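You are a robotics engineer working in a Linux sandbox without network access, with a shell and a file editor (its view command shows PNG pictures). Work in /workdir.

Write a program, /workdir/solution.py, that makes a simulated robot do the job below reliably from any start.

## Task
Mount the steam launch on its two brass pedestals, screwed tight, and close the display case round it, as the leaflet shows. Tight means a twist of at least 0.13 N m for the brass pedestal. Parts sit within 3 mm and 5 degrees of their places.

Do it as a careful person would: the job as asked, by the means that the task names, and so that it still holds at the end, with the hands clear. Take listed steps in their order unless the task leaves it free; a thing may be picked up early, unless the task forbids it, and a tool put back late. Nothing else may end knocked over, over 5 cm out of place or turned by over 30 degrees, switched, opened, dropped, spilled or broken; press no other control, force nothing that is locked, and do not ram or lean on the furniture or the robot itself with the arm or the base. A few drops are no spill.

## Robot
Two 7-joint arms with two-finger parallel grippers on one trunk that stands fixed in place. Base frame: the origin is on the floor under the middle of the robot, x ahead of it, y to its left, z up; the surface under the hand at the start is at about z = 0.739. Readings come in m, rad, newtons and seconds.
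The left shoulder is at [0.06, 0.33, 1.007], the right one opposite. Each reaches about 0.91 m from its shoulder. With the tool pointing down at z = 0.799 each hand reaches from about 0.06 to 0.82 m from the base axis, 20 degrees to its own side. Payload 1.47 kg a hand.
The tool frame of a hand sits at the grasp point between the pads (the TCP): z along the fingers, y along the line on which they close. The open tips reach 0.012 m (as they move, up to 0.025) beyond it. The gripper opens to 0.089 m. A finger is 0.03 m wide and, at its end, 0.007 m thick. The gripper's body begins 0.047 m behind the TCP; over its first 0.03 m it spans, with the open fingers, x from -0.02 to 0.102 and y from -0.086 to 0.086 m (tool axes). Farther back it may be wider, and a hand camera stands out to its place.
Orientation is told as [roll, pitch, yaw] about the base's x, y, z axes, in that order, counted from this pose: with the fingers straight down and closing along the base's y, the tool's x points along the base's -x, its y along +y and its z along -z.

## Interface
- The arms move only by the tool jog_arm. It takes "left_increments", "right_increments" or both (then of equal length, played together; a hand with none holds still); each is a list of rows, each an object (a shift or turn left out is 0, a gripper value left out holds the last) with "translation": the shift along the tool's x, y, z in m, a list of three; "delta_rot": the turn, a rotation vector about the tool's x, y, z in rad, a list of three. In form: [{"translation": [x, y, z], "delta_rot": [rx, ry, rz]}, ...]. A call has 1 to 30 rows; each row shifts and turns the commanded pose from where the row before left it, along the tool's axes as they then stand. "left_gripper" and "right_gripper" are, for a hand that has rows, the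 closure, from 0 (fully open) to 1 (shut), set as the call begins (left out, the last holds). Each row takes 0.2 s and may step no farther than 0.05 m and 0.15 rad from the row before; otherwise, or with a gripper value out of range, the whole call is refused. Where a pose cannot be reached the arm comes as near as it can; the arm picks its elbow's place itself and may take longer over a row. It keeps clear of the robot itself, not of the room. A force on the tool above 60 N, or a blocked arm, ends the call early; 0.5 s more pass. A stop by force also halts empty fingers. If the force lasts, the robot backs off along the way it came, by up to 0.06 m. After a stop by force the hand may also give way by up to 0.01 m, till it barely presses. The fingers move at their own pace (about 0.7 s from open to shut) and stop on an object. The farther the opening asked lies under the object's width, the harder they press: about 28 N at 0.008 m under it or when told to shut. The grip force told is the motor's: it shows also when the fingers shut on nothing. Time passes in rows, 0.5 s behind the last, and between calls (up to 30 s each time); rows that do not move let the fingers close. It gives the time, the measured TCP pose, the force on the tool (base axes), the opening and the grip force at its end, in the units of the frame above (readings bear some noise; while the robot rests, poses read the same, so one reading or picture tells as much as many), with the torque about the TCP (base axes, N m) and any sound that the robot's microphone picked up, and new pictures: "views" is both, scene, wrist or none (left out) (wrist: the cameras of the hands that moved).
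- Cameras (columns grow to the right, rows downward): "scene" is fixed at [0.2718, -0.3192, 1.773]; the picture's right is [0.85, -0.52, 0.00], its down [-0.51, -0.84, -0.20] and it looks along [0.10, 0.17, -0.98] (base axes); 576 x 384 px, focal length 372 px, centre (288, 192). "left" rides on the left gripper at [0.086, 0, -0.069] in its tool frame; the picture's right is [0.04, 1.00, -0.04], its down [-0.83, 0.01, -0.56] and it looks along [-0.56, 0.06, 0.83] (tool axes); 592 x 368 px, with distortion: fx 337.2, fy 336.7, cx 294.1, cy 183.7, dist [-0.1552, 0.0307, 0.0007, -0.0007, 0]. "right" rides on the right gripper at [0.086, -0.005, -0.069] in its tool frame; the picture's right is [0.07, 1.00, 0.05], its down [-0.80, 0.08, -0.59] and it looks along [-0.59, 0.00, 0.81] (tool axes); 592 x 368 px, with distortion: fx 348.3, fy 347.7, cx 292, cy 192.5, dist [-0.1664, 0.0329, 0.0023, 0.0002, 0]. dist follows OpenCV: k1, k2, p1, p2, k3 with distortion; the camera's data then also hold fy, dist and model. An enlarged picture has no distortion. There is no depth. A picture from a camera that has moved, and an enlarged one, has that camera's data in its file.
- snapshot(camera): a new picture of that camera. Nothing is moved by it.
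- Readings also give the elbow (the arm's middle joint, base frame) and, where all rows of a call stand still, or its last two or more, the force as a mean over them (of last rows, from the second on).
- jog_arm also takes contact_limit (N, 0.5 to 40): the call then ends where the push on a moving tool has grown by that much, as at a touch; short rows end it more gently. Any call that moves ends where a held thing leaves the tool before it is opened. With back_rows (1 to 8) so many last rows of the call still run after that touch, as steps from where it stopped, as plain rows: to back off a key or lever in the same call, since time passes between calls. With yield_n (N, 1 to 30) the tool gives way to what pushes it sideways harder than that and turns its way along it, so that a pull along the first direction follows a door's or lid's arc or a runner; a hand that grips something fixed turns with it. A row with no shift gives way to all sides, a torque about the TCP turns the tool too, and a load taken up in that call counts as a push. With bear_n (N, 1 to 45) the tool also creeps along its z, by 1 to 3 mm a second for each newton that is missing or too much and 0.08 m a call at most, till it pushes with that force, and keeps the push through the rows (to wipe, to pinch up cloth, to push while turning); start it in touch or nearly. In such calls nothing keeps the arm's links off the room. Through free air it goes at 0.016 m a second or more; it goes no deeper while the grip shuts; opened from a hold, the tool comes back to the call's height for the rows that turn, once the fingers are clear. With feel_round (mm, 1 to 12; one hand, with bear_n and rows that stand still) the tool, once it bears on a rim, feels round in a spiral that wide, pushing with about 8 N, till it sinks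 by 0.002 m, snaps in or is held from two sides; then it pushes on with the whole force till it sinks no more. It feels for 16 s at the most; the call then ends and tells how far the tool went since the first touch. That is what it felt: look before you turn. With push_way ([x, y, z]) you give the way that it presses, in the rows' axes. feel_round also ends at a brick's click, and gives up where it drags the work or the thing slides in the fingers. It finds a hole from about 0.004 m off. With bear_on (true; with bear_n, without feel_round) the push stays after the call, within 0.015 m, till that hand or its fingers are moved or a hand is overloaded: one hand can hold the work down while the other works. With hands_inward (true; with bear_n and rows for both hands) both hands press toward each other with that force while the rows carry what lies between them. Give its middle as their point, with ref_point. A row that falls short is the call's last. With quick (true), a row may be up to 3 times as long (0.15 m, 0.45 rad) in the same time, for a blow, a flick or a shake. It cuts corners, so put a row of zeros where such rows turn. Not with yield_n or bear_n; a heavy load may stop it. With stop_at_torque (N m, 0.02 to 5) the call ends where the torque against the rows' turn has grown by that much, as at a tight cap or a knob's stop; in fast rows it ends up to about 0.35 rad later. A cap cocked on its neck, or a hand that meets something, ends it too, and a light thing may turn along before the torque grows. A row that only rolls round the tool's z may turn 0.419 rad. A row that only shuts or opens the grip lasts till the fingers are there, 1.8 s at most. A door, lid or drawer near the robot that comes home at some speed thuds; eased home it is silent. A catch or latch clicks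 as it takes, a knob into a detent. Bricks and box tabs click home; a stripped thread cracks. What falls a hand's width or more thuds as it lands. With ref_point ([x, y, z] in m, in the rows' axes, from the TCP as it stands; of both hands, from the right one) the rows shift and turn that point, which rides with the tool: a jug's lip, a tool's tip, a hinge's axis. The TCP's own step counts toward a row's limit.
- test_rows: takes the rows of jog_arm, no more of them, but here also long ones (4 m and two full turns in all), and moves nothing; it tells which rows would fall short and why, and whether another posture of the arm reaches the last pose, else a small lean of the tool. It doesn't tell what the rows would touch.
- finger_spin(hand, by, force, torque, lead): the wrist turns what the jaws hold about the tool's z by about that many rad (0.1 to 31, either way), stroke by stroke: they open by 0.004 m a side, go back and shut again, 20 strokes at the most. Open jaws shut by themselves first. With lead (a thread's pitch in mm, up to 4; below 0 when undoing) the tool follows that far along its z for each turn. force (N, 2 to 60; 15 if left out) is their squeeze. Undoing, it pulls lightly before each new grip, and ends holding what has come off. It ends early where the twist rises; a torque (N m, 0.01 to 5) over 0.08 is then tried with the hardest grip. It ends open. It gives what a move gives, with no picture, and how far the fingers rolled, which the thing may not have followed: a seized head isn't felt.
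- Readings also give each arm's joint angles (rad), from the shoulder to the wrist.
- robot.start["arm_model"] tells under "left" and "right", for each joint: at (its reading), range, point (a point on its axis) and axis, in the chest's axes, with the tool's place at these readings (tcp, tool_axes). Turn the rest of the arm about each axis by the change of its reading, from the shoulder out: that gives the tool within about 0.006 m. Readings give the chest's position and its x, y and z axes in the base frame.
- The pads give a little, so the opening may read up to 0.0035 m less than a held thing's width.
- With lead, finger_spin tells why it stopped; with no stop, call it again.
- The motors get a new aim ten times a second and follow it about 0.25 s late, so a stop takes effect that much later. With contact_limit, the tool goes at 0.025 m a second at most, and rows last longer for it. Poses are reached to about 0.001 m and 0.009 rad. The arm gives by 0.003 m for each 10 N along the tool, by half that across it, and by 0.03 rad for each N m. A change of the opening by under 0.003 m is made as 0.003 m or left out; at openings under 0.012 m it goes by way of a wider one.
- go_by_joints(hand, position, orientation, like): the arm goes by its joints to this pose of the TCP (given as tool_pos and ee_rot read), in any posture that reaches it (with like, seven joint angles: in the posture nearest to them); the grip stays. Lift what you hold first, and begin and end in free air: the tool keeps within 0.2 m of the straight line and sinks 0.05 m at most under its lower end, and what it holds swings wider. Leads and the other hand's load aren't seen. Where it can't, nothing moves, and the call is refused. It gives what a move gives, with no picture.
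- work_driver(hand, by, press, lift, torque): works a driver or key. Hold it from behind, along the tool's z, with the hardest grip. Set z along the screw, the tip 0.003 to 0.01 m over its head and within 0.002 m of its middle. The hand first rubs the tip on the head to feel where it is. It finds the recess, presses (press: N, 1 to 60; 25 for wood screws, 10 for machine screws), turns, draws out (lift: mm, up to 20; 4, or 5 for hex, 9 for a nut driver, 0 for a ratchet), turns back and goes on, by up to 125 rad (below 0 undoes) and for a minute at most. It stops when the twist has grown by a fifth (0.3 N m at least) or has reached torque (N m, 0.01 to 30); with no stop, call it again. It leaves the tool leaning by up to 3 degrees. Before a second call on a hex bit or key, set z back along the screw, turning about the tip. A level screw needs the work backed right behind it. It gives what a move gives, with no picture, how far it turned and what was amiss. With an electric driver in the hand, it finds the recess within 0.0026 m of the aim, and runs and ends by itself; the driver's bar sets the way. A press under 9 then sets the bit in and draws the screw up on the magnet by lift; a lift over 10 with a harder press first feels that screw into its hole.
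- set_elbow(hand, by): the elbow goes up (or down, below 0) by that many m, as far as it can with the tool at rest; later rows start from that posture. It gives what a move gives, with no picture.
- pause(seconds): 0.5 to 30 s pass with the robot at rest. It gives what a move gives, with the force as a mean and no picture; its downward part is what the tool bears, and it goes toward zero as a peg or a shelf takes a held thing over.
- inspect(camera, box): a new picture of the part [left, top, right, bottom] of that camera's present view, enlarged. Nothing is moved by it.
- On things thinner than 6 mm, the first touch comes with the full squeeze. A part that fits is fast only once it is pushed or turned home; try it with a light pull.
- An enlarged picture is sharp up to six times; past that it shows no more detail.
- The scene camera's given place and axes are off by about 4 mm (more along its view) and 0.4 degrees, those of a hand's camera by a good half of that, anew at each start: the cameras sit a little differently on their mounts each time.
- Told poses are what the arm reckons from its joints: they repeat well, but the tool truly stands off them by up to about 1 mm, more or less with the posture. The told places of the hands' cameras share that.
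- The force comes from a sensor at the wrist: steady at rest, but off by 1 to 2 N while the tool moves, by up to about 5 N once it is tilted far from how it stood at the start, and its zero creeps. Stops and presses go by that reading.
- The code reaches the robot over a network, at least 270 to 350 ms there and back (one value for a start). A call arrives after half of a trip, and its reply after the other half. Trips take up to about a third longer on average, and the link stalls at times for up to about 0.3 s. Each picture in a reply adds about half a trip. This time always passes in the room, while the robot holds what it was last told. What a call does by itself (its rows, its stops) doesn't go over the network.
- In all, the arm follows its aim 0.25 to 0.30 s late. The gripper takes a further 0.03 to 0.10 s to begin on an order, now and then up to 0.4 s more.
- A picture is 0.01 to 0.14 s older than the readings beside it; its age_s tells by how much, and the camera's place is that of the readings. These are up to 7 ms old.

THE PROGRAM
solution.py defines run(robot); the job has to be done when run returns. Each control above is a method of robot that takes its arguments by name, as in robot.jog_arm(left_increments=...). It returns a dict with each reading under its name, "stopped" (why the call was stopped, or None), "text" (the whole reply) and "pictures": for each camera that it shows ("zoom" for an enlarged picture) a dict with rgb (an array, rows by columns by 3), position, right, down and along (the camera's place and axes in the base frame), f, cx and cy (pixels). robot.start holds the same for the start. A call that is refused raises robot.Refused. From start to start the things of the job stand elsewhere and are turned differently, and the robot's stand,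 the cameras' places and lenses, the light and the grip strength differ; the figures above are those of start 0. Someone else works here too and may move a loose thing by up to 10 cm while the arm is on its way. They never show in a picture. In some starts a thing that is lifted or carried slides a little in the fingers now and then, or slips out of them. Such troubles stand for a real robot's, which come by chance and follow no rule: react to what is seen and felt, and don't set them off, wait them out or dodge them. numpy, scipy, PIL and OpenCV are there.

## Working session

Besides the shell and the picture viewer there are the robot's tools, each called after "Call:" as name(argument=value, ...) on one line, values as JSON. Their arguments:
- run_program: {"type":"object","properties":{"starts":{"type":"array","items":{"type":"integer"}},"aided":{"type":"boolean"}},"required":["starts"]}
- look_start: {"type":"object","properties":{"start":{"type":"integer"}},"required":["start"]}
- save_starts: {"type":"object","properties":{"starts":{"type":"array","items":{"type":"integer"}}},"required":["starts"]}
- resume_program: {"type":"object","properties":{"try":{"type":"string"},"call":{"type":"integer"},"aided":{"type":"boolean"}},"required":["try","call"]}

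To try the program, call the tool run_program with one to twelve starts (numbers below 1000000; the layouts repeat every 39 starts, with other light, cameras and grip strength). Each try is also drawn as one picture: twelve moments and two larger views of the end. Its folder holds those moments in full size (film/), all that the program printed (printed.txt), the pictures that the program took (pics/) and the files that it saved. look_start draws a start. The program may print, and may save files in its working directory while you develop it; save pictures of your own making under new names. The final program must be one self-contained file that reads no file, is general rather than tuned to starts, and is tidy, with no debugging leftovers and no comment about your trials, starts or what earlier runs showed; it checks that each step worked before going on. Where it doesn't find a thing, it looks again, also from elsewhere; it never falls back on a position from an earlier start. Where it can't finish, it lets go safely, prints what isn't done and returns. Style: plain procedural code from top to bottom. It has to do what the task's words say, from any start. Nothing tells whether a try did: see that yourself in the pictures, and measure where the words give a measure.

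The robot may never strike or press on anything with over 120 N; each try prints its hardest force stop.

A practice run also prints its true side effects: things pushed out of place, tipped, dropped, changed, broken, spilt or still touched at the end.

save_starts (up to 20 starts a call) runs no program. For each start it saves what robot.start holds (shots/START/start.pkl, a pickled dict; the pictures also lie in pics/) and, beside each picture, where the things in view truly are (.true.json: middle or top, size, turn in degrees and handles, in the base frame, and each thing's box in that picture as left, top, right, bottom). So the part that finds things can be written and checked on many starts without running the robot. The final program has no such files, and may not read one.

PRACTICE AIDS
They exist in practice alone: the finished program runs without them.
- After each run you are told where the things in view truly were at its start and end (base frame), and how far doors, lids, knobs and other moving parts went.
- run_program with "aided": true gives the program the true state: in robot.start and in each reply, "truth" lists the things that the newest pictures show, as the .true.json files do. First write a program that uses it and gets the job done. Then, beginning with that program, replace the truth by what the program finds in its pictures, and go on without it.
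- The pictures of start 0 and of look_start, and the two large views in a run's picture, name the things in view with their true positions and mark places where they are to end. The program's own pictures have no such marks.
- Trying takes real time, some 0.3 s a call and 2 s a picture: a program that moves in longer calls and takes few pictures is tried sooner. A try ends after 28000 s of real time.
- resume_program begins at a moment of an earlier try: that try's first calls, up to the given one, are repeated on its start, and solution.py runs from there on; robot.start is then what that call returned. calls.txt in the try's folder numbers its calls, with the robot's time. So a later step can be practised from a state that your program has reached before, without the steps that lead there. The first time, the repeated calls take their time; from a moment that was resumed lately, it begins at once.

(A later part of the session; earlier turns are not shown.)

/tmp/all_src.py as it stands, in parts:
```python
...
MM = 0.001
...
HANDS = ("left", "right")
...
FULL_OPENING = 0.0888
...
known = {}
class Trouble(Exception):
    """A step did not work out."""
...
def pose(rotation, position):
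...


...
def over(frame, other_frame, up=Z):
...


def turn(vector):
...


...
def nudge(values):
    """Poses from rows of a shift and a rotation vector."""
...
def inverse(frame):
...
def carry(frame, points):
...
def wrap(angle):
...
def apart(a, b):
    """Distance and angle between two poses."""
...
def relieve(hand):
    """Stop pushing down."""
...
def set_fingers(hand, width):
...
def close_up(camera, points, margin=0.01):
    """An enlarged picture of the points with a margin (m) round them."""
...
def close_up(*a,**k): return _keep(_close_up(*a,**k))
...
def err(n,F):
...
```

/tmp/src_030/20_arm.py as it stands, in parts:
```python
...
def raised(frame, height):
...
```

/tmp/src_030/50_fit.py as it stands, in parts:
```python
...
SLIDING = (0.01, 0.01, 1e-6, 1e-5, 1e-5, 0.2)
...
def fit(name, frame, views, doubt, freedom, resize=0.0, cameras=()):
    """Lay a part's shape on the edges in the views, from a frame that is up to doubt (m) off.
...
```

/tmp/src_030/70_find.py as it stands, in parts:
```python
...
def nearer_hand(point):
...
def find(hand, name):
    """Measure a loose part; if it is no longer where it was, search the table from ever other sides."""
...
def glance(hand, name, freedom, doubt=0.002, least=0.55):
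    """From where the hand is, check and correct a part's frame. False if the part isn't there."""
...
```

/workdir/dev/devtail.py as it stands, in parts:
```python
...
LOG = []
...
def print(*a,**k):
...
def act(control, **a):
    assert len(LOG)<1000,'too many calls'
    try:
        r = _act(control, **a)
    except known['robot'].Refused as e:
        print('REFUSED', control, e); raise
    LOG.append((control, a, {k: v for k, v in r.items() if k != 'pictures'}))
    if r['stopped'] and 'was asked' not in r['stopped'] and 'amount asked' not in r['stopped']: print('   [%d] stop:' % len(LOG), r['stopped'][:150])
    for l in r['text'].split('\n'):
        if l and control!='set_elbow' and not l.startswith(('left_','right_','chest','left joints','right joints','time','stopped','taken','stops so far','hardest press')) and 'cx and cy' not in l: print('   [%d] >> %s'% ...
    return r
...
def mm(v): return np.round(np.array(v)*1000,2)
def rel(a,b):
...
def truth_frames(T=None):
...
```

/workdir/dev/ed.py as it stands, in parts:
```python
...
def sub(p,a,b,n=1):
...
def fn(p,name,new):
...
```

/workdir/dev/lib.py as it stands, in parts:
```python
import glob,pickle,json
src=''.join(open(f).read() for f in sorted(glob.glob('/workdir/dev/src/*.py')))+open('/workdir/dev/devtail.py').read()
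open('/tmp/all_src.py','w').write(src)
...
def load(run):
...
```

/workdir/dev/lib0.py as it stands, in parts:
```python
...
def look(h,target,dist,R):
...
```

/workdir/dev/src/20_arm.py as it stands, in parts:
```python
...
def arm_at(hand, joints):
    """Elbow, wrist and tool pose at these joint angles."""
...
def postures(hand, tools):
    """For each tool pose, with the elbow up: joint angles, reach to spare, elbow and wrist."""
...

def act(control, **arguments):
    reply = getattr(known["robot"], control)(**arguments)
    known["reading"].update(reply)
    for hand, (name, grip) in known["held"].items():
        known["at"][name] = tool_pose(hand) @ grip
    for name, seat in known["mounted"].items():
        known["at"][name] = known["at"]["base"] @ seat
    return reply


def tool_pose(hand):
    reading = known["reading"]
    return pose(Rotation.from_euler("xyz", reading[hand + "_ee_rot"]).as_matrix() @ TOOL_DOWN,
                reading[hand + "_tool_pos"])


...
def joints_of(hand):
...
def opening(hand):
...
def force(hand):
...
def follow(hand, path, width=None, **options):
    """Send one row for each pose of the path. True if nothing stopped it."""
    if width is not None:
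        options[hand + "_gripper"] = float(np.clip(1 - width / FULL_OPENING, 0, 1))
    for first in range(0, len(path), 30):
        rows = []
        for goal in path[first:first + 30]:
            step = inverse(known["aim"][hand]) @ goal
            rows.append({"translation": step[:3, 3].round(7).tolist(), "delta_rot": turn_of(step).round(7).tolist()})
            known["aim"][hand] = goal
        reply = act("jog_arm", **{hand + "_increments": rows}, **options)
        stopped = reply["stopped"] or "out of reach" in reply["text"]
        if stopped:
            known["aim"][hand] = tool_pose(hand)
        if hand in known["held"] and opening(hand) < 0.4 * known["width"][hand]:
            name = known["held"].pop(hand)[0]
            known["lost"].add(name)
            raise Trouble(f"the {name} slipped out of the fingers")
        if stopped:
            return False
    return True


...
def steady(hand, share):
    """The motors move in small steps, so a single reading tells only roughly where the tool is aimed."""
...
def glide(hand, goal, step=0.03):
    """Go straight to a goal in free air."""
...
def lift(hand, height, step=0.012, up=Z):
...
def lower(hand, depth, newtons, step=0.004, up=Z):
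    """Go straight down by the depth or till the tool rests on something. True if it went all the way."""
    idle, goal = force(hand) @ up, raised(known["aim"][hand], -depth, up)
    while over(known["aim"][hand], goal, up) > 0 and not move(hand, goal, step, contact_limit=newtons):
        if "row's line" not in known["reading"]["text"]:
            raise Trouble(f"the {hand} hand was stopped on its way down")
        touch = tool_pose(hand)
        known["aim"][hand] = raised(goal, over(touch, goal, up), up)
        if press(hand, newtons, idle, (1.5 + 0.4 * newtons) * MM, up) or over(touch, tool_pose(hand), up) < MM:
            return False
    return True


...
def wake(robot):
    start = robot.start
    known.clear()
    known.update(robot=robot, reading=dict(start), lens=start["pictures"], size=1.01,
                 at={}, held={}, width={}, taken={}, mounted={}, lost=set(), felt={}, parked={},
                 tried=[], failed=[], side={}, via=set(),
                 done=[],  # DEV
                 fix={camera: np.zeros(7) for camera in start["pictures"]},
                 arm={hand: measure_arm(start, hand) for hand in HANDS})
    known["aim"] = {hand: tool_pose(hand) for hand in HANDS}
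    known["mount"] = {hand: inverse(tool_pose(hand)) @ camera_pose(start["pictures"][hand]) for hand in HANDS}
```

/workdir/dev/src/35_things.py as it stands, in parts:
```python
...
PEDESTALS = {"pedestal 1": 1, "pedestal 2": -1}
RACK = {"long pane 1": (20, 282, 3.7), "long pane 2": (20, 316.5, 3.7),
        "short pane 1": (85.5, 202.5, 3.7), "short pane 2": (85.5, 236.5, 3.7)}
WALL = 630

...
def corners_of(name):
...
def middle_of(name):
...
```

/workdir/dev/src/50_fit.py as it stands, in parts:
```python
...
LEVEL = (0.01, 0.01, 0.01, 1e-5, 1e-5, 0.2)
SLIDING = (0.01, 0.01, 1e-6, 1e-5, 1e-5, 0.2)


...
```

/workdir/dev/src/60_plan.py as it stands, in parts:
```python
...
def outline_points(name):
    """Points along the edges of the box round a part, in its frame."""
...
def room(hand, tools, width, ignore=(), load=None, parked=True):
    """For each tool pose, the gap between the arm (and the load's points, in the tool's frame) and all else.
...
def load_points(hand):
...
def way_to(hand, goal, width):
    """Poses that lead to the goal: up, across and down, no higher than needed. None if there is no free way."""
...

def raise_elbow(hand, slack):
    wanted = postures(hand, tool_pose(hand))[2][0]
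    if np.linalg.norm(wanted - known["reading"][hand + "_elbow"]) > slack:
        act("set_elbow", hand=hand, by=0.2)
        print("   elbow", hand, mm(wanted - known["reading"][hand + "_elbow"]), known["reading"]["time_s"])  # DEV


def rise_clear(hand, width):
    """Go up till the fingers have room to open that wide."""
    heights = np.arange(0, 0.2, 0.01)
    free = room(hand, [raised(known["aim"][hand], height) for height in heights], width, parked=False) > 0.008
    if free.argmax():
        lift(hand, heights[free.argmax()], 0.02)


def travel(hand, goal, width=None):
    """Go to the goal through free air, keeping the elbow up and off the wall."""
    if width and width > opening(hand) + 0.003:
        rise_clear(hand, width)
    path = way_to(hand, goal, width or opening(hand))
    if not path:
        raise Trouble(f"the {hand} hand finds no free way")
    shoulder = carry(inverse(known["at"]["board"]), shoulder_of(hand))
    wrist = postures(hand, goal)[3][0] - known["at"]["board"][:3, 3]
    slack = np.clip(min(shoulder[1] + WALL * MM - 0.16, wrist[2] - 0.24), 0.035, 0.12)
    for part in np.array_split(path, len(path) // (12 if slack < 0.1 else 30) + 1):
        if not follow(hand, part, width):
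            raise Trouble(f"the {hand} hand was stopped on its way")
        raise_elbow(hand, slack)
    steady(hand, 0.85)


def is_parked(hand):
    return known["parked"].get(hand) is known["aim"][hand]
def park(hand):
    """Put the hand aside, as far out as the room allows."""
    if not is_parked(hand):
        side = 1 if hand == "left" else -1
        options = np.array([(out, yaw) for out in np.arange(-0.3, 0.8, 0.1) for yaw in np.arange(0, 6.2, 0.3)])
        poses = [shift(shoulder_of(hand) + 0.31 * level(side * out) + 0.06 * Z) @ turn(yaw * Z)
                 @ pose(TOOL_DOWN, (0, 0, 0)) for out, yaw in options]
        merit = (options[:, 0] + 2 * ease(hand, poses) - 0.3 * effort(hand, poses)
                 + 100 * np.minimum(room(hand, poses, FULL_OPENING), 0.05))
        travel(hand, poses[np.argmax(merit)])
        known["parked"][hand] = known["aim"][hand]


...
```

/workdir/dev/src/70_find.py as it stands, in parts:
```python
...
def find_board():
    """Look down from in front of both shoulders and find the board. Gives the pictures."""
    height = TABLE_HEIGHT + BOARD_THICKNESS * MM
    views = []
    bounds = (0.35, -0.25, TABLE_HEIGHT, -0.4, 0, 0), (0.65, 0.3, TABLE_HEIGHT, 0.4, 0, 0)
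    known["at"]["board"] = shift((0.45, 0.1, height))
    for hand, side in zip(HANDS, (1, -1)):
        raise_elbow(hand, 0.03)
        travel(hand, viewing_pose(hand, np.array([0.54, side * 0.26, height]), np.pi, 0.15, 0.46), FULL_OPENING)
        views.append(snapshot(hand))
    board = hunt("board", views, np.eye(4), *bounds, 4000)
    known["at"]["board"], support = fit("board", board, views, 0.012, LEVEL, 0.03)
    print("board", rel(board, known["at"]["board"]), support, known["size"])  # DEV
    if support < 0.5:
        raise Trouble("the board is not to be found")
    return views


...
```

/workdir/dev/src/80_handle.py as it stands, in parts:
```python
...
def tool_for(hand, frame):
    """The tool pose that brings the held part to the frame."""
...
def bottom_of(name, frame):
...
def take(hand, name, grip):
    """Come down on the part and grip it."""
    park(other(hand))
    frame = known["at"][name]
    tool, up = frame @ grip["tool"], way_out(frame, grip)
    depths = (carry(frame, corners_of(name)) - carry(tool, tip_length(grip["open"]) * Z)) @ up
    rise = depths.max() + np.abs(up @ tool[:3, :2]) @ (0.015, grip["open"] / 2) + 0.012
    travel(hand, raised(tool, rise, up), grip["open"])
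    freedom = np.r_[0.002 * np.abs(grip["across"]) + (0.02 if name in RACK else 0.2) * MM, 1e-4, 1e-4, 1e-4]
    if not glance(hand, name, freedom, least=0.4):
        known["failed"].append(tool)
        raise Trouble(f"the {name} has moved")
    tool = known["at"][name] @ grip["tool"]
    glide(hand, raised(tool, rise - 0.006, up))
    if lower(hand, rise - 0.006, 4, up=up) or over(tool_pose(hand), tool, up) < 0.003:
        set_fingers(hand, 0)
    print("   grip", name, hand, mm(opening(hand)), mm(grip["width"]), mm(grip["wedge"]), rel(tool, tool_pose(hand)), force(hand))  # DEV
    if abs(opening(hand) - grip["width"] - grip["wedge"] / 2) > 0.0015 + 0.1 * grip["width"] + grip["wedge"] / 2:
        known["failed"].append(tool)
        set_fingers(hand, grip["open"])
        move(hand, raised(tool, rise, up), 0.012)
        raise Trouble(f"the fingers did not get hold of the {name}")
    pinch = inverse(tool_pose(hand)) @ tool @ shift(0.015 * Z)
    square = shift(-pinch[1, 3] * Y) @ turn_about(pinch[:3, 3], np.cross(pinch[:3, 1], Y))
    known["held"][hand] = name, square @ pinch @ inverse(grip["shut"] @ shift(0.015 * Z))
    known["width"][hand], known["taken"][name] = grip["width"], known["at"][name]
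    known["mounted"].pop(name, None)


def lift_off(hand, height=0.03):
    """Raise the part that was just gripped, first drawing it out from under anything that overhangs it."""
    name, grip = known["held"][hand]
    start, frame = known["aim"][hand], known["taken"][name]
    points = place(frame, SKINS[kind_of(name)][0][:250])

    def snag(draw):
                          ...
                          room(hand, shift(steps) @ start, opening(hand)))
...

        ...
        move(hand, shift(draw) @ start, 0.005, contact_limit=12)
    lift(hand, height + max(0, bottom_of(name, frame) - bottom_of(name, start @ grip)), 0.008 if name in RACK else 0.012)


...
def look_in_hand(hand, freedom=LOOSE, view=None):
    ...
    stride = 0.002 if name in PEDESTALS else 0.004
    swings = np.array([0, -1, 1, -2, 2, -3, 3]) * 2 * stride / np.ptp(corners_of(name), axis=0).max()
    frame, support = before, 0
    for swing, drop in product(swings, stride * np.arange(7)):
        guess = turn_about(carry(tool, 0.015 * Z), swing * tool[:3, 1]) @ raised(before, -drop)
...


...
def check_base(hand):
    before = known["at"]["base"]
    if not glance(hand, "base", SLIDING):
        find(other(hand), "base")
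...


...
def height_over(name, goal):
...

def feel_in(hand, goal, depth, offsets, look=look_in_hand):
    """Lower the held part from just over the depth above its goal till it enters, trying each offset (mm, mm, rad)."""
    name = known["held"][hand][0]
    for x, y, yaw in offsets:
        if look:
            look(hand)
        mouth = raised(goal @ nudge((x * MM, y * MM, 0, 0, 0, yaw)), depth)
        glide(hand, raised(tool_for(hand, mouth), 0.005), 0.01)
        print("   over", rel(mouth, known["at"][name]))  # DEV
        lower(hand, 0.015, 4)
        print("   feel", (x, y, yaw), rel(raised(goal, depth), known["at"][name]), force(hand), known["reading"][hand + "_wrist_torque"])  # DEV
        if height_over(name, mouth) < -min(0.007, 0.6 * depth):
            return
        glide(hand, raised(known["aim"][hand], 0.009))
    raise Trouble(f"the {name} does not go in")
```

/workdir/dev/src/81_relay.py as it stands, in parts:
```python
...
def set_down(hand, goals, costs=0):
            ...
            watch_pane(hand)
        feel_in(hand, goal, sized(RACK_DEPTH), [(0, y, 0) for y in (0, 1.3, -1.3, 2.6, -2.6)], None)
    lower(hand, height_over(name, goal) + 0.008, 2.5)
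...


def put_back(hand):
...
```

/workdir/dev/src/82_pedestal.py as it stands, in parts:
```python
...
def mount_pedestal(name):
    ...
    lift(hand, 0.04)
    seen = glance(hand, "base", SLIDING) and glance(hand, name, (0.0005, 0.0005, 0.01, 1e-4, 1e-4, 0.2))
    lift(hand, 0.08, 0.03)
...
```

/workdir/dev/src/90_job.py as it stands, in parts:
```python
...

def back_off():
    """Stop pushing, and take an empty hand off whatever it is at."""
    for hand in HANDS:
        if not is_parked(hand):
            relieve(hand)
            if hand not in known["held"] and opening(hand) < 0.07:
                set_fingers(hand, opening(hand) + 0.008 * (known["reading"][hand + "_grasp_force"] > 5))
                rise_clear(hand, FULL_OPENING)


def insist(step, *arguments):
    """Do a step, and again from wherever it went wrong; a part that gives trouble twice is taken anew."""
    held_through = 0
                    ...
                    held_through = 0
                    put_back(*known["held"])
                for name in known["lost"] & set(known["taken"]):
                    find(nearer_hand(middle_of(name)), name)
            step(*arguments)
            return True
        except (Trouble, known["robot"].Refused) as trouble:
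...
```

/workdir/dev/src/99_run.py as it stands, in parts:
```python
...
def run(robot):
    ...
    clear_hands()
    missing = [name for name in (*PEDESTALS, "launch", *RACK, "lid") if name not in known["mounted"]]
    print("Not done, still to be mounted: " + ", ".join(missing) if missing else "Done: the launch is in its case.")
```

View /tmp/a.png

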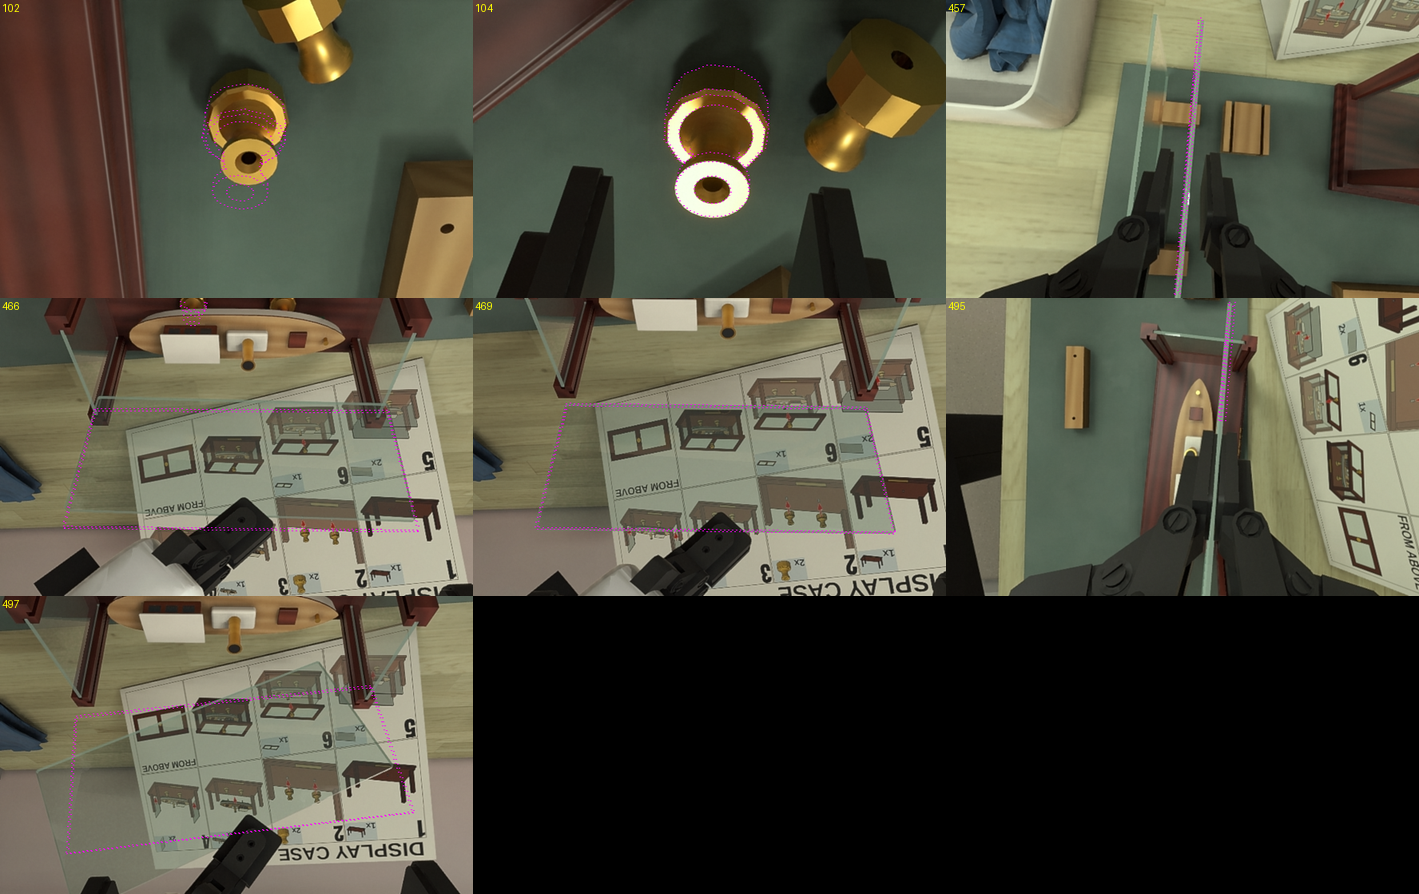

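```bash
cd /workdir/dev && python3 - <<'E'
from ed import *
A='src/20_arm.py';H='src/80_handle.py';P='src/60_plan.py';J='src/90_job.py'
fn(A,'act','''
def act(control, **arguments):
    """Call one of the robot's controls and keep track of what is held and mounted."""
    reply = getattr(known["robot"], control)(**arguments)
    known["reading"].update(reply)
    for name, seat in known["mounted"].items():
        known["at"][name] = known["at"]["base"] @ seat
    for hand, (name, grip) in known["held"].items():
        known["at"][name] = tool_pose(hand) @ grip
        if opening(hand) < 0.4 * known["width"]:
            known.update(held={}, aim={arm: tool_pose(arm) for arm in HANDS})
            known["lost"].add(name)
            raise Trouble(f"the {name} slipped out of the fingers")
    return reply
''')
sub(A,'''        stopped = reply["stopped"] or "out of reach" in reply["text"]
        if stopped:
            known["aim"][hand] = tool_pose(hand)
        if hand in known["held"] and opening(hand) < 0.4 * known["width"][hand]:
            name = known["held"].pop(hand)[0]
            known["lost"].add(name)
            raise Trouble(f"the {name} slipped out of the fingers")
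        if stopped:
            return False
''','''        if reply["stopped"] or "out of reach" in reply["text"]:
            known["aim"][hand] = tool_pose(hand)
            return False
''')
sub(A,'''        known["aim"][hand] = raised(goal, over(touch, goal, up), up)
''','''        known["aim"][hand] = pose(touch[:3, :3], goal[:3, 3] + over(touch, goal, up) * up)
''')
sub(A,'held={}, width={}, ','held={}, ')
sub(H,'known["width"][hand], known','known["width"], known')
fn(P,'raise_elbow','''
def raise_elbow(hand, slack):
    """Bring the arm back to its upright posture if it has drifted and the tool has room to sway."""
    tool, joints, reading = tool_pose(hand), joints_of(hand), known["reading"]
    wanted, _, elbow, _ = (part[0] for part in postures(hand, tool))
    wanted = joints + wrap(wanted - joints)
    sway = apart(arm_at(hand, joints)[2], arm_at(hand, (joints + wanted) / 2)[2])
    drifted = np.linalg.norm(elbow - reading[hand + "_elbow"]) > slack or abs(joints[2]) > 0.6
    if drifted and room(hand, tool, opening(hand), load=load_points(hand), parked=False) > np.dot(sway, (1, 0.1)) + 0.003:
        act("go_by_joints", hand=hand, position=reading[hand + "_tool_pos"], orientation=reading[hand + "_ee_rot"],
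            like=wanted.tolist())
        known["aim"][hand] = tool_pose(hand)
        print("   elbow", hand, joints.round(2), joints_of(hand).round(2), mm(sway), rel(tool, tool_pose(hand)))  # DEV
''')
fn(P,'travel','''
def travel(hand, goal, width=None):
    """Go to the goal through free air, in stages so short that the elbow can't drift to the wall or the table."""
    if width and width > opening(hand) + 0.003:
        rise_clear(hand, width)
    path = way_to(hand, goal, width or opening(hand))
    if not path:
        raise Trouble(f"the {hand} hand finds no free way")
    joints, _, elbows, wrists = postures(hand, [known["aim"][hand], *path])
    elbows, wrists = carry(inverse(known["at"]["board"]), [elbows, wrists])
    slack = np.clip(np.minimum(elbows[1:, 1] + WALL * MM - 0.15, wrists[1:, 2] - 0.12), 0.025, 0.2)
    drift = np.cumsum(np.abs(np.diff(joints, axis=0)) @ (0.1, 0, 0, 0, 0.02, 0, 0.03) / slack)
    for stage in np.split(np.arange(len(path)), np.flatnonzero(np.diff(drift // 1)) + 1):
        raise_elbow(hand, slack[stage[0]:].min() / 2)
        if not follow(hand, [path[i] for i in stage], width):
            raise Trouble(f"the {hand} hand was stopped on its way")
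    steady(hand, 0.85)
''')
sub(P,'''    """Put the hand aside, as far out as the room allows."""
    if not is_parked(hand):''','''    """Put the hand aside, as far out as the room allows; with a load, over where it took that."""
    if hand in known["held"]:
        travel(hand, known["lifted"])
    elif not is_parked(hand):''')
sub('src/70_find.py','        raise_elbow(hand, 0.03)\n','        raise_elbow(hand, 0.02)\n')
sub(H,'''    lift(hand, height + max(0, bottom_of(name, frame) - bottom_of(name, start @ grip)), 0.008 if name in RACK else 0.012)
''','''    sag = max(0, bottom_of(name, frame) - bottom_of(name, start @ grip))
    lift(hand, height + sag, 0.008 if name in RACK else 0.012)
    known["lifted"] = known["aim"][hand]
''')
sub(H,'''        known["failed"].append(tool)
        raise Trouble(f"the {name} has moved")''','''        known["failed"].append(tool)
        known["lost"].add(name)
        raise Trouble(f"the {name} has moved")''')
sub(H,'swings = np.array([0, -1, 1, -2, 2, -3, 3]) * 2 * stride / np.ptp(corners_of(name), axis=0).max()','''swings = np.arange(0, 0.4, 2 * stride / np.ptp(corners_of(name), axis=0).max())''')
sub(H,'product(swings, stride * np.arange(7))','product(np.outer(swings, (1, -1)).ravel()[1:], stride * np.arange(7))')
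fn(H,'feel_in','''
def feel_in(hand, goal, depth, offsets, look=look_in_hand):
    """Lower the held part from just over the depth above its goal till it enters, trying each offset (mm, mm, rad).

    A part that catches at one end swings in the fingers with hardly any force, so it is looked at each time.
    """
    name = known["held"][hand][0]
    look(hand)
    for x, y, yaw in offsets:
        mouth = raised(goal @ nudge((x * MM, y * MM, 0, 0, 0, yaw)), depth)
        glide(hand, raised(tool_for(hand, mouth), 0.005), 0.01)
        print("   over", rel(mouth, known["at"][name]))  # DEV
        lower(hand, 0.015, 4)
        look(hand)
        print("   feel", (x, y, yaw), rel(raised(goal, depth), known["at"][name]), force(hand), known["reading"][hand + "_wrist_torque"])  # DEV
        if height_over(name, mouth) < -min(0.006, 0.55 * depth) and apart(mouth, known["at"][name])[1] < 0.04:
            return
        glide(hand, raised(known["aim"][hand], mouth[2, 3] + 0.007 - bottom_of(name, known["at"][name])), 0.01)
    raise Trouble(f"the {name} does not go in")
''')
sub('src/81_relay.py','2.6, -2.6)], None)','2.6, -2.6)], lambda _: None)')
sub('src/35_things.py','WALL = 630','PARTS = (*PEDESTALS, "launch", *RACK, "lid")\nWALL = 630')
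sub('src/99_run.py','(*PEDESTALS, "launch", *RACK, "lid")','PARTS')
sub(J,'''                    put_back(*known["held"])
                for name in known["lost"] & set(known["taken"]):
                    find(nearer_hand(middle_of(name)), name)
''','''                    put_back(*known["held"])
                    find(nearer_hand(middle_of("base")), "base")
                for name in sorted(known["lost"] & {"base", *PARTS}):
                    find(nearer_hand(middle_of(name)), name)
''')
sub('src/50_fit.py','SLIDING = (0.01, 0.01, 1e-6, 1e-5, 1e-5, 0.2)','SLIDING = (0.01, 0.01, 1e-6, 1e-5, 1e-5, 0.2)\nCREEPING = (0.0005, 0.0005, 1e-6, 1e-5, 1e-5, 0.005)')
sub(H,'if not glance(hand, "base", SLIDING):','if not glance(hand, "base", CREEPING):')
sub('devtail.py','''    except known['robot'].Refused as e:
        print('REFUSED', control, e); raise
''','''    except known['robot'].Refused as e:
        print('REFUSED', control, e); raise
    except Trouble:
        LOG.append((control, a, {k: v for k, v in known['reading'].items() if k != 'pictures'})); raise
''')
E
./r <<'E'
import re
for run in ('031_start7','031_start18','031_start12','031_start4','028_start10','028_start11'):
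    V,L=load(run);o=[]
    cs=[int(l.split()[0]) for l in open(f'/workdir/runs/{run}/log.txt') if 'glance base' in l][2:]
    for v in V:
        if v['call'] in cs:
            known['at']=dict(v['at']);known['reading']['truth']=L[v['call']-1][2]['truth']
            T=truth_frames([t for t in known['reading']['truth'] if 'yaw' in t]).get('base')
            if T is None: continue
            def e(F): return '%.1f'%(1000*min(np.abs(carry(F,[(.127,0,0),(-.127,0,0)])-carry(T@turn(k*Z),[(.127,0,0),(-.127,0,0)]))[:,:2].mean(0).max()*0+np.linalg.norm((F-T)[:2,3]) for k in (0,np.pi)))
            o.append('%d:%s>'%(v['call'],e(v['at']['base']))+'/'.join(e(fit('base',v['at']['base'],[v],.002,fr)[0]) for fr in (SLIDING,CREEPING)))
    print(run,' '.join(o))
E
```

```text
031_start7 106:0.3>0.5/0.5 108:0.5>0.6/0.6 147:0.9>1.2/1.1 194:1.2>0.6/0.6 196:0.6>0.5/0.5 233:0.5>0.7/0.7 254:0.7>4.7/0.6 288:4.7>5.5/4.8 396:5.5>0.4/0.6 429:0.6>0.7/0.7 462:0.7>0.4/0.4 494:0.7>0.8/0.8 538:0.8>0.9/0.8 610:0.5>0.6/0.6
031_start18 197:1.3>0.8/0.8 199:0.8>1.0/1.0 238:0.3>0.4/0.3 255:0.4>1.7/1.6 257:1.7>2.3/2.3 292:1.8>1.1/2.2 308:1.1>7.9/1.4 342:7.9>4.4/7.7 374:0.7>0.6/0.5 416:0.6>0.4/0.4 463:1.0>2.7/1.5 495:2.2>1.8/1.9 533:87.5>86.7/87.5 554:0.6>1.2/1.2 587:1.4>0.8/0.9 626:0.9>0.4/0.5
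031_start12 117:1.4>1.4/1.4 150:0.4>1.2/0.9 192:1.2>0.4/0.4 194:0.4>0.4/0.4 230:0.4>0.3/0.3 267:0.3>0.1/0.1 295:0.3>0.1/0.1 328:0.3>0.3/0.2 361:0.3>0.1/0.2 395:0.5>0.8/0.1 413:7.9>0.7/7.5 456:0.2>0.3/0.3
031_start4 165:0.4>0.4/0.4 167:0.4>0.6/0.6 200:0.6>0.3/0.2 224:0.3>1.2/1.2 226:1.2>1.0/1.0 264:1.7>1.7/1.6 281:1.7>0.5/1.6 309:0.3>0.6/0.5 344:0.6>0.3/0.3 376:0.1>0.5/0.4 407:0.4>0.2/0.4 452:0.2>1.7/0.8
028_start10 101:0.6>0.6/0.6 103:0.6>0.4/0.4 131:0.4>1.2/1.1 172:1.2>0.7/0.6 174:0.7>0.6/0.5 215:0.5>0.8/0.7 230:0.8>0.6/0.5 281:0.2>0.8/0.8 313:0.9>1.2/1.2 342:0.7>1.0/0.8 372:1.0>1.1/1.0 409:0.5>0.3/0.4
028_start11 131:0.4>1.4/1.3 133:1.4>0.9/1.0 167:1.3>3.3/2.2 211:3.3>1.8/1.8 213:1.8>1.4/1.4 252:1.4>0.9/0.9 271:0.9>3.2/1.0 305:1.3>1.1/1.1 342:0.9>1.2/1.2 375:1.0>0.4/0.4 407:0.3>1.3/1.0 443:0.9>0.5/0.4
```

```bash
cd /workdir/dev && ./lg 031_start12 388 416 "plan\|over\|hunt" | sed 's/mrad//;s/ mm / /' | cut -c1-130; ./r <<'E'
for run,cs in (('031_start7',(254,288,396)),('031_start18',(292,308,342,463)),('031_start12',(413,)),('031_start4',(281,452)),('028_start11',(167,271))):
    V,L=load(run);o=[]
    for v in V:
        if v['call'] in cs:
            known['at']=dict(v['at'])
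            o.append('%d:'%v['call']+'/'.join('%.2f'%fit('base',v['at']['base'],[v],.002,fr)[1] for fr in (SLIDING,CREEPING)))
    print(run,' '.join(o))
V,L=load('031_start12')
for i in range(385,416):
    t=[t['centre'] for t in L[i][2].get('truth',[]) if t['name']=='display case base']
    if L[i][0] in('inspect','snapshot'): print(i+1,t)
E
```

```text
389 glance long pane 2 0.94 [0. -0.01 -0. ] [0. -0. 0.]  err [-0.3 -0.2 -0.2]
392 grip long pane 2 left 2.8 2.96 0 [0.45 0.08 -0.37] [-2. 4.2 -1.7]  [-0.8 0.8 0. ]
395 glance base 0.84 [-0.43 1.2 -0. ] [0. -0. 4.6]  err [0.8 0.1 -0. ]
395 watch ((6.47), array([0.44, 0.04, 1.1 ]))
401 watch base 0.86 [-0.31 -1.24 -0.75] [-0.9 -0. -2.5] 
401 in hand long pane 2 0.89 [0.43 -0. 0.47] [-0. -2.9 0. ]  err [0.6 -0.1 0.3]
403 watch base 0.85 [-0.34 -1.1 -0.45] [0.5 -0.2 -3.7] 
403 in hand long pane 2 0.85 [1.5 -0. 0.24] [-0. 0.2 0. ]  err [1. 0.4 -0.3]
405 feel (0, 0, 0) [1.16 0.11 -9.65] [-3. -0.5 -3.1]  [-1.7 -0.8 -0.7] [-0.04, -0.01, -0.04]
409 [409] stop: stopped in row 9 (right hand): the arm was blocked (forearm on something outside)
409 [409] >> the right forearm leant on something, up to 63 N
409 Trouble: the right hand was stopped on its way
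413 glance base 0.81 [2. 7.74 0. ] [0. -0. -1.5]  err [0.4 0.6 -0. ]
413 watch ((6.47), array([0.44, 0.03, 1.1 ]))
031_start7 254:0.95/0.96 288:0.93/0.92 396:0.90/0.88
031_start18 292:0.71/0.70 308:0.85/0.81 342:0.88/0.81 463:0.87/0.84
031_start12 413:0.81/0.25
031_start4 281:0.94/0.95 452:0.55/0.52
028_start11 167:0.83/0.79 271:0.91/0.88
387 [[0.649, 0.064, 0.819]]
389 [[0.649, 0.064, 0.819]]
395 [[0.649, 0.064, 0.819]]
401 [[0.649, 0.064, 0.819]]
403 [[0.649, 0.064, 0.819]]
413 [[0.657, 0.061, 0.819]]
```

```bash
cd /workdir/dev && python3 - <<'E'
from ed import *
F='src/70_find.py'
fn(F,'glance','''
def glance(hand, name, *freedoms, least=0.5):
    """From where the hand is, check and correct a part's frame. False if the part isn't there.

    A later freedom counts only if it accounts for clearly more edges than the one before.
    """
    view = close_up(hand, carry(known["at"][name], outline_points(name)))
    fits = [fit(name, known["at"][name], [view], 0.002, freedom) for freedom in freedoms]
    frame, support = fits[np.argmax([found[1] - 0.15 * i for i, found in enumerate(fits)])]
    print("   glance", name, [round(float(f[1]), 2) for f in fits], rel(known["at"][name], frame), err(name, frame))  # DEV
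    if support > least:
        known["at"][name] = frame
    return support > least
''')
sub('src/80_handle.py','glance(hand, "base", CREEPING)','glance(hand, "base", CREEPING, SLIDING)')
sub('src/82_pedestal.py','glance(hand, "base", SLIDING) and glance(hand, name, (0.0005, 0.0005, 0.01, 1e-4, 1e-4, 0.2))','glance(hand, "base", CREEPING, SLIDING) and glance(hand, name, (5e-4, 5e-4, 0.01, 1e-4, 1e-4, 0.2))')
fn('src/60_plan.py','rise_clear','''
def rise_clear(hand, width):
    """Go up till the hand, opened that wide, and its load are clear of everything."""
    heights = np.arange(0, 0.2, 0.01)
    tools = [raised(known["aim"][hand], height) for height in heights]
    if first := np.argmax(room(hand, tools, width, load=load_points(hand), parked=False) > 0.008):
        lift(hand, heights[first])
''')
fn('src/90_job.py','back_off','''
def back_off():
    """Stop pushing, and take each hand off whatever it is at."""
    for hand in HANDS:
        if not is_parked(hand):
            relieve(hand)
            if hand in known["held"]:
                rise_clear(hand, opening(hand))
            elif opening(hand) < 0.07:
                set_fingers(hand, opening(hand) + 0.008 * (known["reading"][hand + "_grasp_force"] > 5))
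                rise_clear(hand, FULL_OPENING)
''')
E
./res.sh none 8; sed -i 's/grep -v "elbow/grep -v "  elbow/' lg
```

```text
(no output)
```

Call:
run_program(starts=[12,18,22,29,8], aided=true)

```text
start 12: the program ran to its end; ended at 1052 s after 465 calls; force stops 0; side effects: none; picture: runs/033_start12/film.png
truly, at the start (base frame, m): display case base middle [0.649, 0.063, 0.819], turned -94.0 degrees; model steam launch middle [0.524, 0.019, 0.773], turned 61.0 degrees; display case lid middle [0.485, -0.253, 0.767], turned -2.0 degrees; long pane middle [0.626, 0.384, 0.812], turned -5.0 degrees; short pane middle [0.686, 0.295, 0.812], turned -5.0 degrees; long pane middle [0.623, 0.349, 0.812], turned -5.0 degrees; short pane middle [0.683, 0.261, 0.812], turned -5.0 degrees; brass pedestal middle [0.389, -0.014, 0.751], turned 87.0 degrees; brass pedestal middle [0.479, -0.099, 0.763], turned 93.0 degrees; display case project board middle [0.576, 0.061, 0.756], turned -95.0 degrees
truly, at the end (base frame, m): display case base middle [0.649, 0.063, 0.819], turned -94.0 degrees; model steam launch middle [0.649, 0.063, 0.829], turned -94.0 degrees; display case lid middle [0.649, 0.063, 0.897], turned 86.0 degrees; long pane middle [0.598, 0.067, 0.829], turned -94.0 degrees; short pane middle [0.639, -0.067, 0.829], turned -4.0 degrees; long pane middle [0.699, 0.059, 0.829], turned 86.0 degrees; short pane middle [0.658, 0.193, 0.829], turned -4.0 degrees; brass pedestal middle [0.652, 0.106, 0.788], turned -25.0 degrees
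465 Done

start 18: the program ran to its end; ended at 1065 s after 490 calls; force stops 0; side effects: none; picture: runs/033_start18/film.png
truly, at the start (base frame, m): display case base middle [0.566, -0.107, 0.824], turned 72.0 degrees; model steam launch middle [0.399, 0.119, 0.795], turned -143.0 degrees; display case lid middle [0.422, -0.398, 0.771], turned -80.0 degrees; long pane middle [0.587, 0.26, 0.817], turned -13.0 degrees; short pane middle [0.635, 0.163, 0.817], turned -13.0 degrees; long pane middle [0.579, 0.225, 0.817], turned -13.0 degrees; short pane middle [0.627, 0.13, 0.817], turned -13.0 degrees; brass pedestal middle [0.341, -0.103, 0.768], turned -68.0 degrees; brass pedestal middle [0.437, -0.177, 0.768], turned 42.0 degrees; display case project board middle [0.494, -0.055, 0.76], turned -103.0 degrees
truly, at the end (base frame, m): display case base middle [0.565, -0.107, 0.824], turned 72.0 degrees; model steam launch middle [0.565, -0.107, 0.834], turned 72.0 degrees; display case lid middle [0.564, -0.107, 0.902], turned 72.0 degrees; long pane middle [0.516, -0.091, 0.834], turned -108.0 degrees; short pane middle [0.605, 0.019, 0.834], turned -18.0 degrees; long pane middle [0.613, -0.123, 0.834], turned 72.0 degrees; short pane middle [0.524, -0.231, 0.834], turned 162.0 degrees; brass pedestal middle [0.551, -0.148, 0.793], turned -164.0 degrees; brass pedestal middle [0.578, -0.065, 0.793], turned -130.0 degrees
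490 Done

start 22: the program ran to its end; ended at 1396 s after 584 calls; force stops 0; side effects: long pane is still touched; picture: runs/033_start22/film.png
truly, at the start (base frame, m): display case base middle [0.659, -0.076, 0.819], turned 80.0 degrees; model steam launch middle [0.486, 0.03, 0.791], turned 95.0 degrees; display case lid middle [0.562, -0.414, 0.769], turned -34.0 degrees; long pane middle [0.66, 0.214, 0.812], turned -10.0 degrees; short pane middle [0.711, 0.123, 0.812], turned -10.0 degrees; long pane middle [0.654, 0.18, 0.812], turned -10.0 degrees; short pane middle [0.705, 0.09, 0.812], turned -10.0 degrees; brass pedestal middle [0.438, -0.123, 0.765], turned -66.0 degrees; brass pedestal middle [0.472, -0.238, 0.768], turned 161.0 degrees; display case project board middle [0.587, -0.094, 0.758], turned -100.0 degrees
truly, at the end (base frame, m): display case base middle [0.658, -0.073, 0.819], turned 80.0 degrees; model steam launch middle [0.658, -0.073, 0.829], turned 80.0 degrees; display case lid middle [0.563, -0.414, 0.769], turned -34.0 degrees; long pane middle [0.635, -0.067, 0.954], turned -99.0 degrees; short pane middle [0.679, 0.052, 0.829], turned -10.0 degrees; long pane middle [0.707, -0.081, 0.829], turned 80.0 degrees; short pane middle [0.637, -0.198, 0.829], turned -10.0 degrees; brass pedestal middle [0.665, -0.031, 0.789], turned 64.0 degrees; display case project board middle [0.587, -0.094, 0.758], turned -100.0 degrees; display case leaflet middle [0.899, -0.187, 0.875], turned -98.0 degrees
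88    [88] >> left hand out of reach, approached as far as the arm can: row 20 (row 20: the arm is stretched; short by 0.004 m and 0.017 rad)
88 Trouble: the left hand was stopped on its way
89    [89] >> left hand out of reach, approached as far as the arm can: row 2 (row 2: the arm is stretched; short by 0.011 m and 0.0 rad)
90    [90] >> left hand out of reach, approached as far as the arm can: row 3 (row 3: the arm is stretched; short by 0.005 m and 0.0 rad)
90 Trouble: the left hand was stopped on its way
207 Trouble: the pedestal 1 does not go on its stud
210    [210] >> left hand out of reach, approached as far as the arm can: row 5 (row 5: the arm is stretched; short by 0.008 m and 0.0 rad)
210 Trouble: the left hand was stopped on its way
450    [450] >> left hand out of reach, approached as far as the arm can: row 23 (row 23: the arm is stretched; short by 0.009 m and 0.0 rad)
450 Trouble: the left hand was stopped on its way
451    [451] >> left hand out of reach, approached as far as the arm can: row 3 (row 3: the arm is stretched; short by 0.005 m and 0.0 rad)
451 Trouble: the left hand was stopped on its way
495    [495] >> left hand out of reach, approached as far as the arm can: row 23 (row 23: the arm is stretched; short by 0.009 m and 0.0 rad)
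495 Trouble: the left hand was stopped on its way
496    [496] >> left hand out of reach, approached as far as the arm can: row 4 (row 4: the arm is stretched; short by 0.005 m and 0.0 rad)
496 Trouble: the left hand was stopped on its way
539    [539] >> left hand out of reach, approached as far as the arm can: row 23 (row 23: the arm is stretched; short by 0.012 m and 0.0 rad)
539 Trouble: the left hand was stopped on its way
540    [540] >> left hand out of reach, approached as far as the arm can: row 3 (row 3: the arm is stretched; short by 0.005 m and 0.0 rad)
540 Trouble: the left hand was stopped on its way
583    [583] >> left hand out of reach, approached as far as the arm can: row 23 (row 23: the arm is stretched; short by 0.014 m and 0.0 rad)
583 Trouble: the left hand was stopped on its way
584    [584] >> left hand out of reach, approached as far as the arm can: row 3 (row 3: the arm is stretched; short by 0.005 m and 0.0 rad)
584 Trouble: the left hand was stopped on its way

start 29: the program ran to its end; ended at 1759 s after 646 calls; force stops 0; side effects: none; picture: runs/033_start29/film.png
truly, at the start (base frame, m): display case base middle [0.655, 0.058, 0.815], turned 76.0 degrees; model steam launch middle [0.494, 0.069, 0.793], turned 101.0 degrees; display case lid middle [0.605, -0.307, 0.764], turned -65.0 degrees; long pane middle [0.545, 0.341, 0.808], turned 11.0 degrees; short pane middle [0.608, 0.285, 0.804], turned 27.0 degrees; long pane middle [0.552, 0.308, 0.808], turned 11.0 degrees; short pane middle [0.632, 0.244, 0.808], turned 11.0 degrees; brass pedestal middle [0.441, -0.075, 0.753], turned -149.0 degrees; brass pedestal middle [0.724, -0.139, 0.761], turned -13.0 degrees; display case project board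 middle [0.588, 0.03, 0.754], turned -79.0 degrees
truly, at the end (base frame, m): display case base middle [0.655, 0.058, 0.815], turned 76.0 degrees; model steam launch middle [0.495, 0.069, 0.793], turned 101.0 degrees; display case lid middle [0.605, -0.307, 0.764], turned -65.0 degrees; long pane middle [0.546, 0.342, 0.808], turned 11.0 degrees; short pane middle [0.606, 0.273, 0.792], turned 11.0 degrees; long pane middle [0.552, 0.309, 0.808], turned 11.0 degrees; short pane middle [0.632, 0.242, 0.808], turned 11.0 degrees; brass pedestal middle [0.642, -0.141, 0.764], turned -69.0 degrees; brass pedestal middle [0.645, 0.017, 0.785], turned 90.0 degrees; display case project board middle [0.589, 0.03, 0.754], turned -79.0 degrees; display case leaflet middle [0.937, 0.046, 0.87], turned -78.0 degrees
123 Trouble: there is no way to carry the pedestal 1
168 Trouble: the pedestal 2 slipped out of the fingers
259 Trouble: there is no way to carry the pedestal 1
383 Trouble: there is no way to carry the pedestal 1
449 Trouble: there is no way to carry the pedestal 1
517 Trouble: there is no way to carry the pedestal 1
560 Trouble: the pedestal 1 slipped out of the fingers
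646 Trouble: there is no way to carry the pedestal 1

start 8: the program ran to its end; ended at 215 s after 78 calls; force stops 0; side effects: none; picture: runs/033_start8/film.png
truly, at the start (base frame, m): display case base middle [0.565, 0.17, 0.823], turned 111.0 degrees; model steam launch middle [0.417, 0.221, 0.801], turned 98.0 degrees; display case lid middle [0.556, -0.097, 0.774], turned -166.0 degrees; long pane middle [0.484, 0.486, 0.816], turned 8.0 degrees; short pane middle [0.559, 0.416, 0.816], turned 8.0 degrees; long pane middle [0.489, 0.453, 0.816], turned 8.0 degrees; short pane middle [0.563, 0.383, 0.816], turned 8.0 degrees; brass pedestal middle [0.341, 0.041, 0.758], turned -162.0 degrees; brass pedestal middle [0.493, 0.004, 0.77], turned 19.0 degrees; display case project board middle [0.507, 0.177, 0.763], turned -82.0 degrees
truly, at the end (base frame, m): display case base middle [0.565, 0.17, 0.823], turned 111.0 degrees; model steam launch middle [0.417, 0.221, 0.801], turned 98.0 degrees; display case lid middle [0.556, -0.097, 0.774], turned -166.0 degrees; long pane middle [0.484, 0.486, 0.816], turned 8.0 degrees; short pane middle [0.559, 0.416, 0.816], turned 8.0 degrees; long pane middle [0.489, 0.453, 0.816], turned 8.0 degrees; short pane middle [0.563, 0.383, 0.816], turned 8.0 degrees; brass pedestal middle [0.341, 0.041, 0.758], turned -162.0 degrees; brass pedestal middle [0.511, -0.002, 0.773], turned -135.0 degrees; display case project board middle [0.507, 0.177, 0.763], turned -82.0 degrees; display case leaflet middle [0.837, 0.168, 0.88], turned -93.0 degrees
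78 Trouble: the right hand finds no free way
78 Trouble: the right hand finds no free way
78 Trouble: the right hand finds no free way
78 Trouble: the right hand finds no free way
78 Trouble: the right hand finds no free way
78 Trouble: the right hand finds no free way
78 Trouble: the right hand finds no free way
78 Trouble: the right hand finds no free way
```

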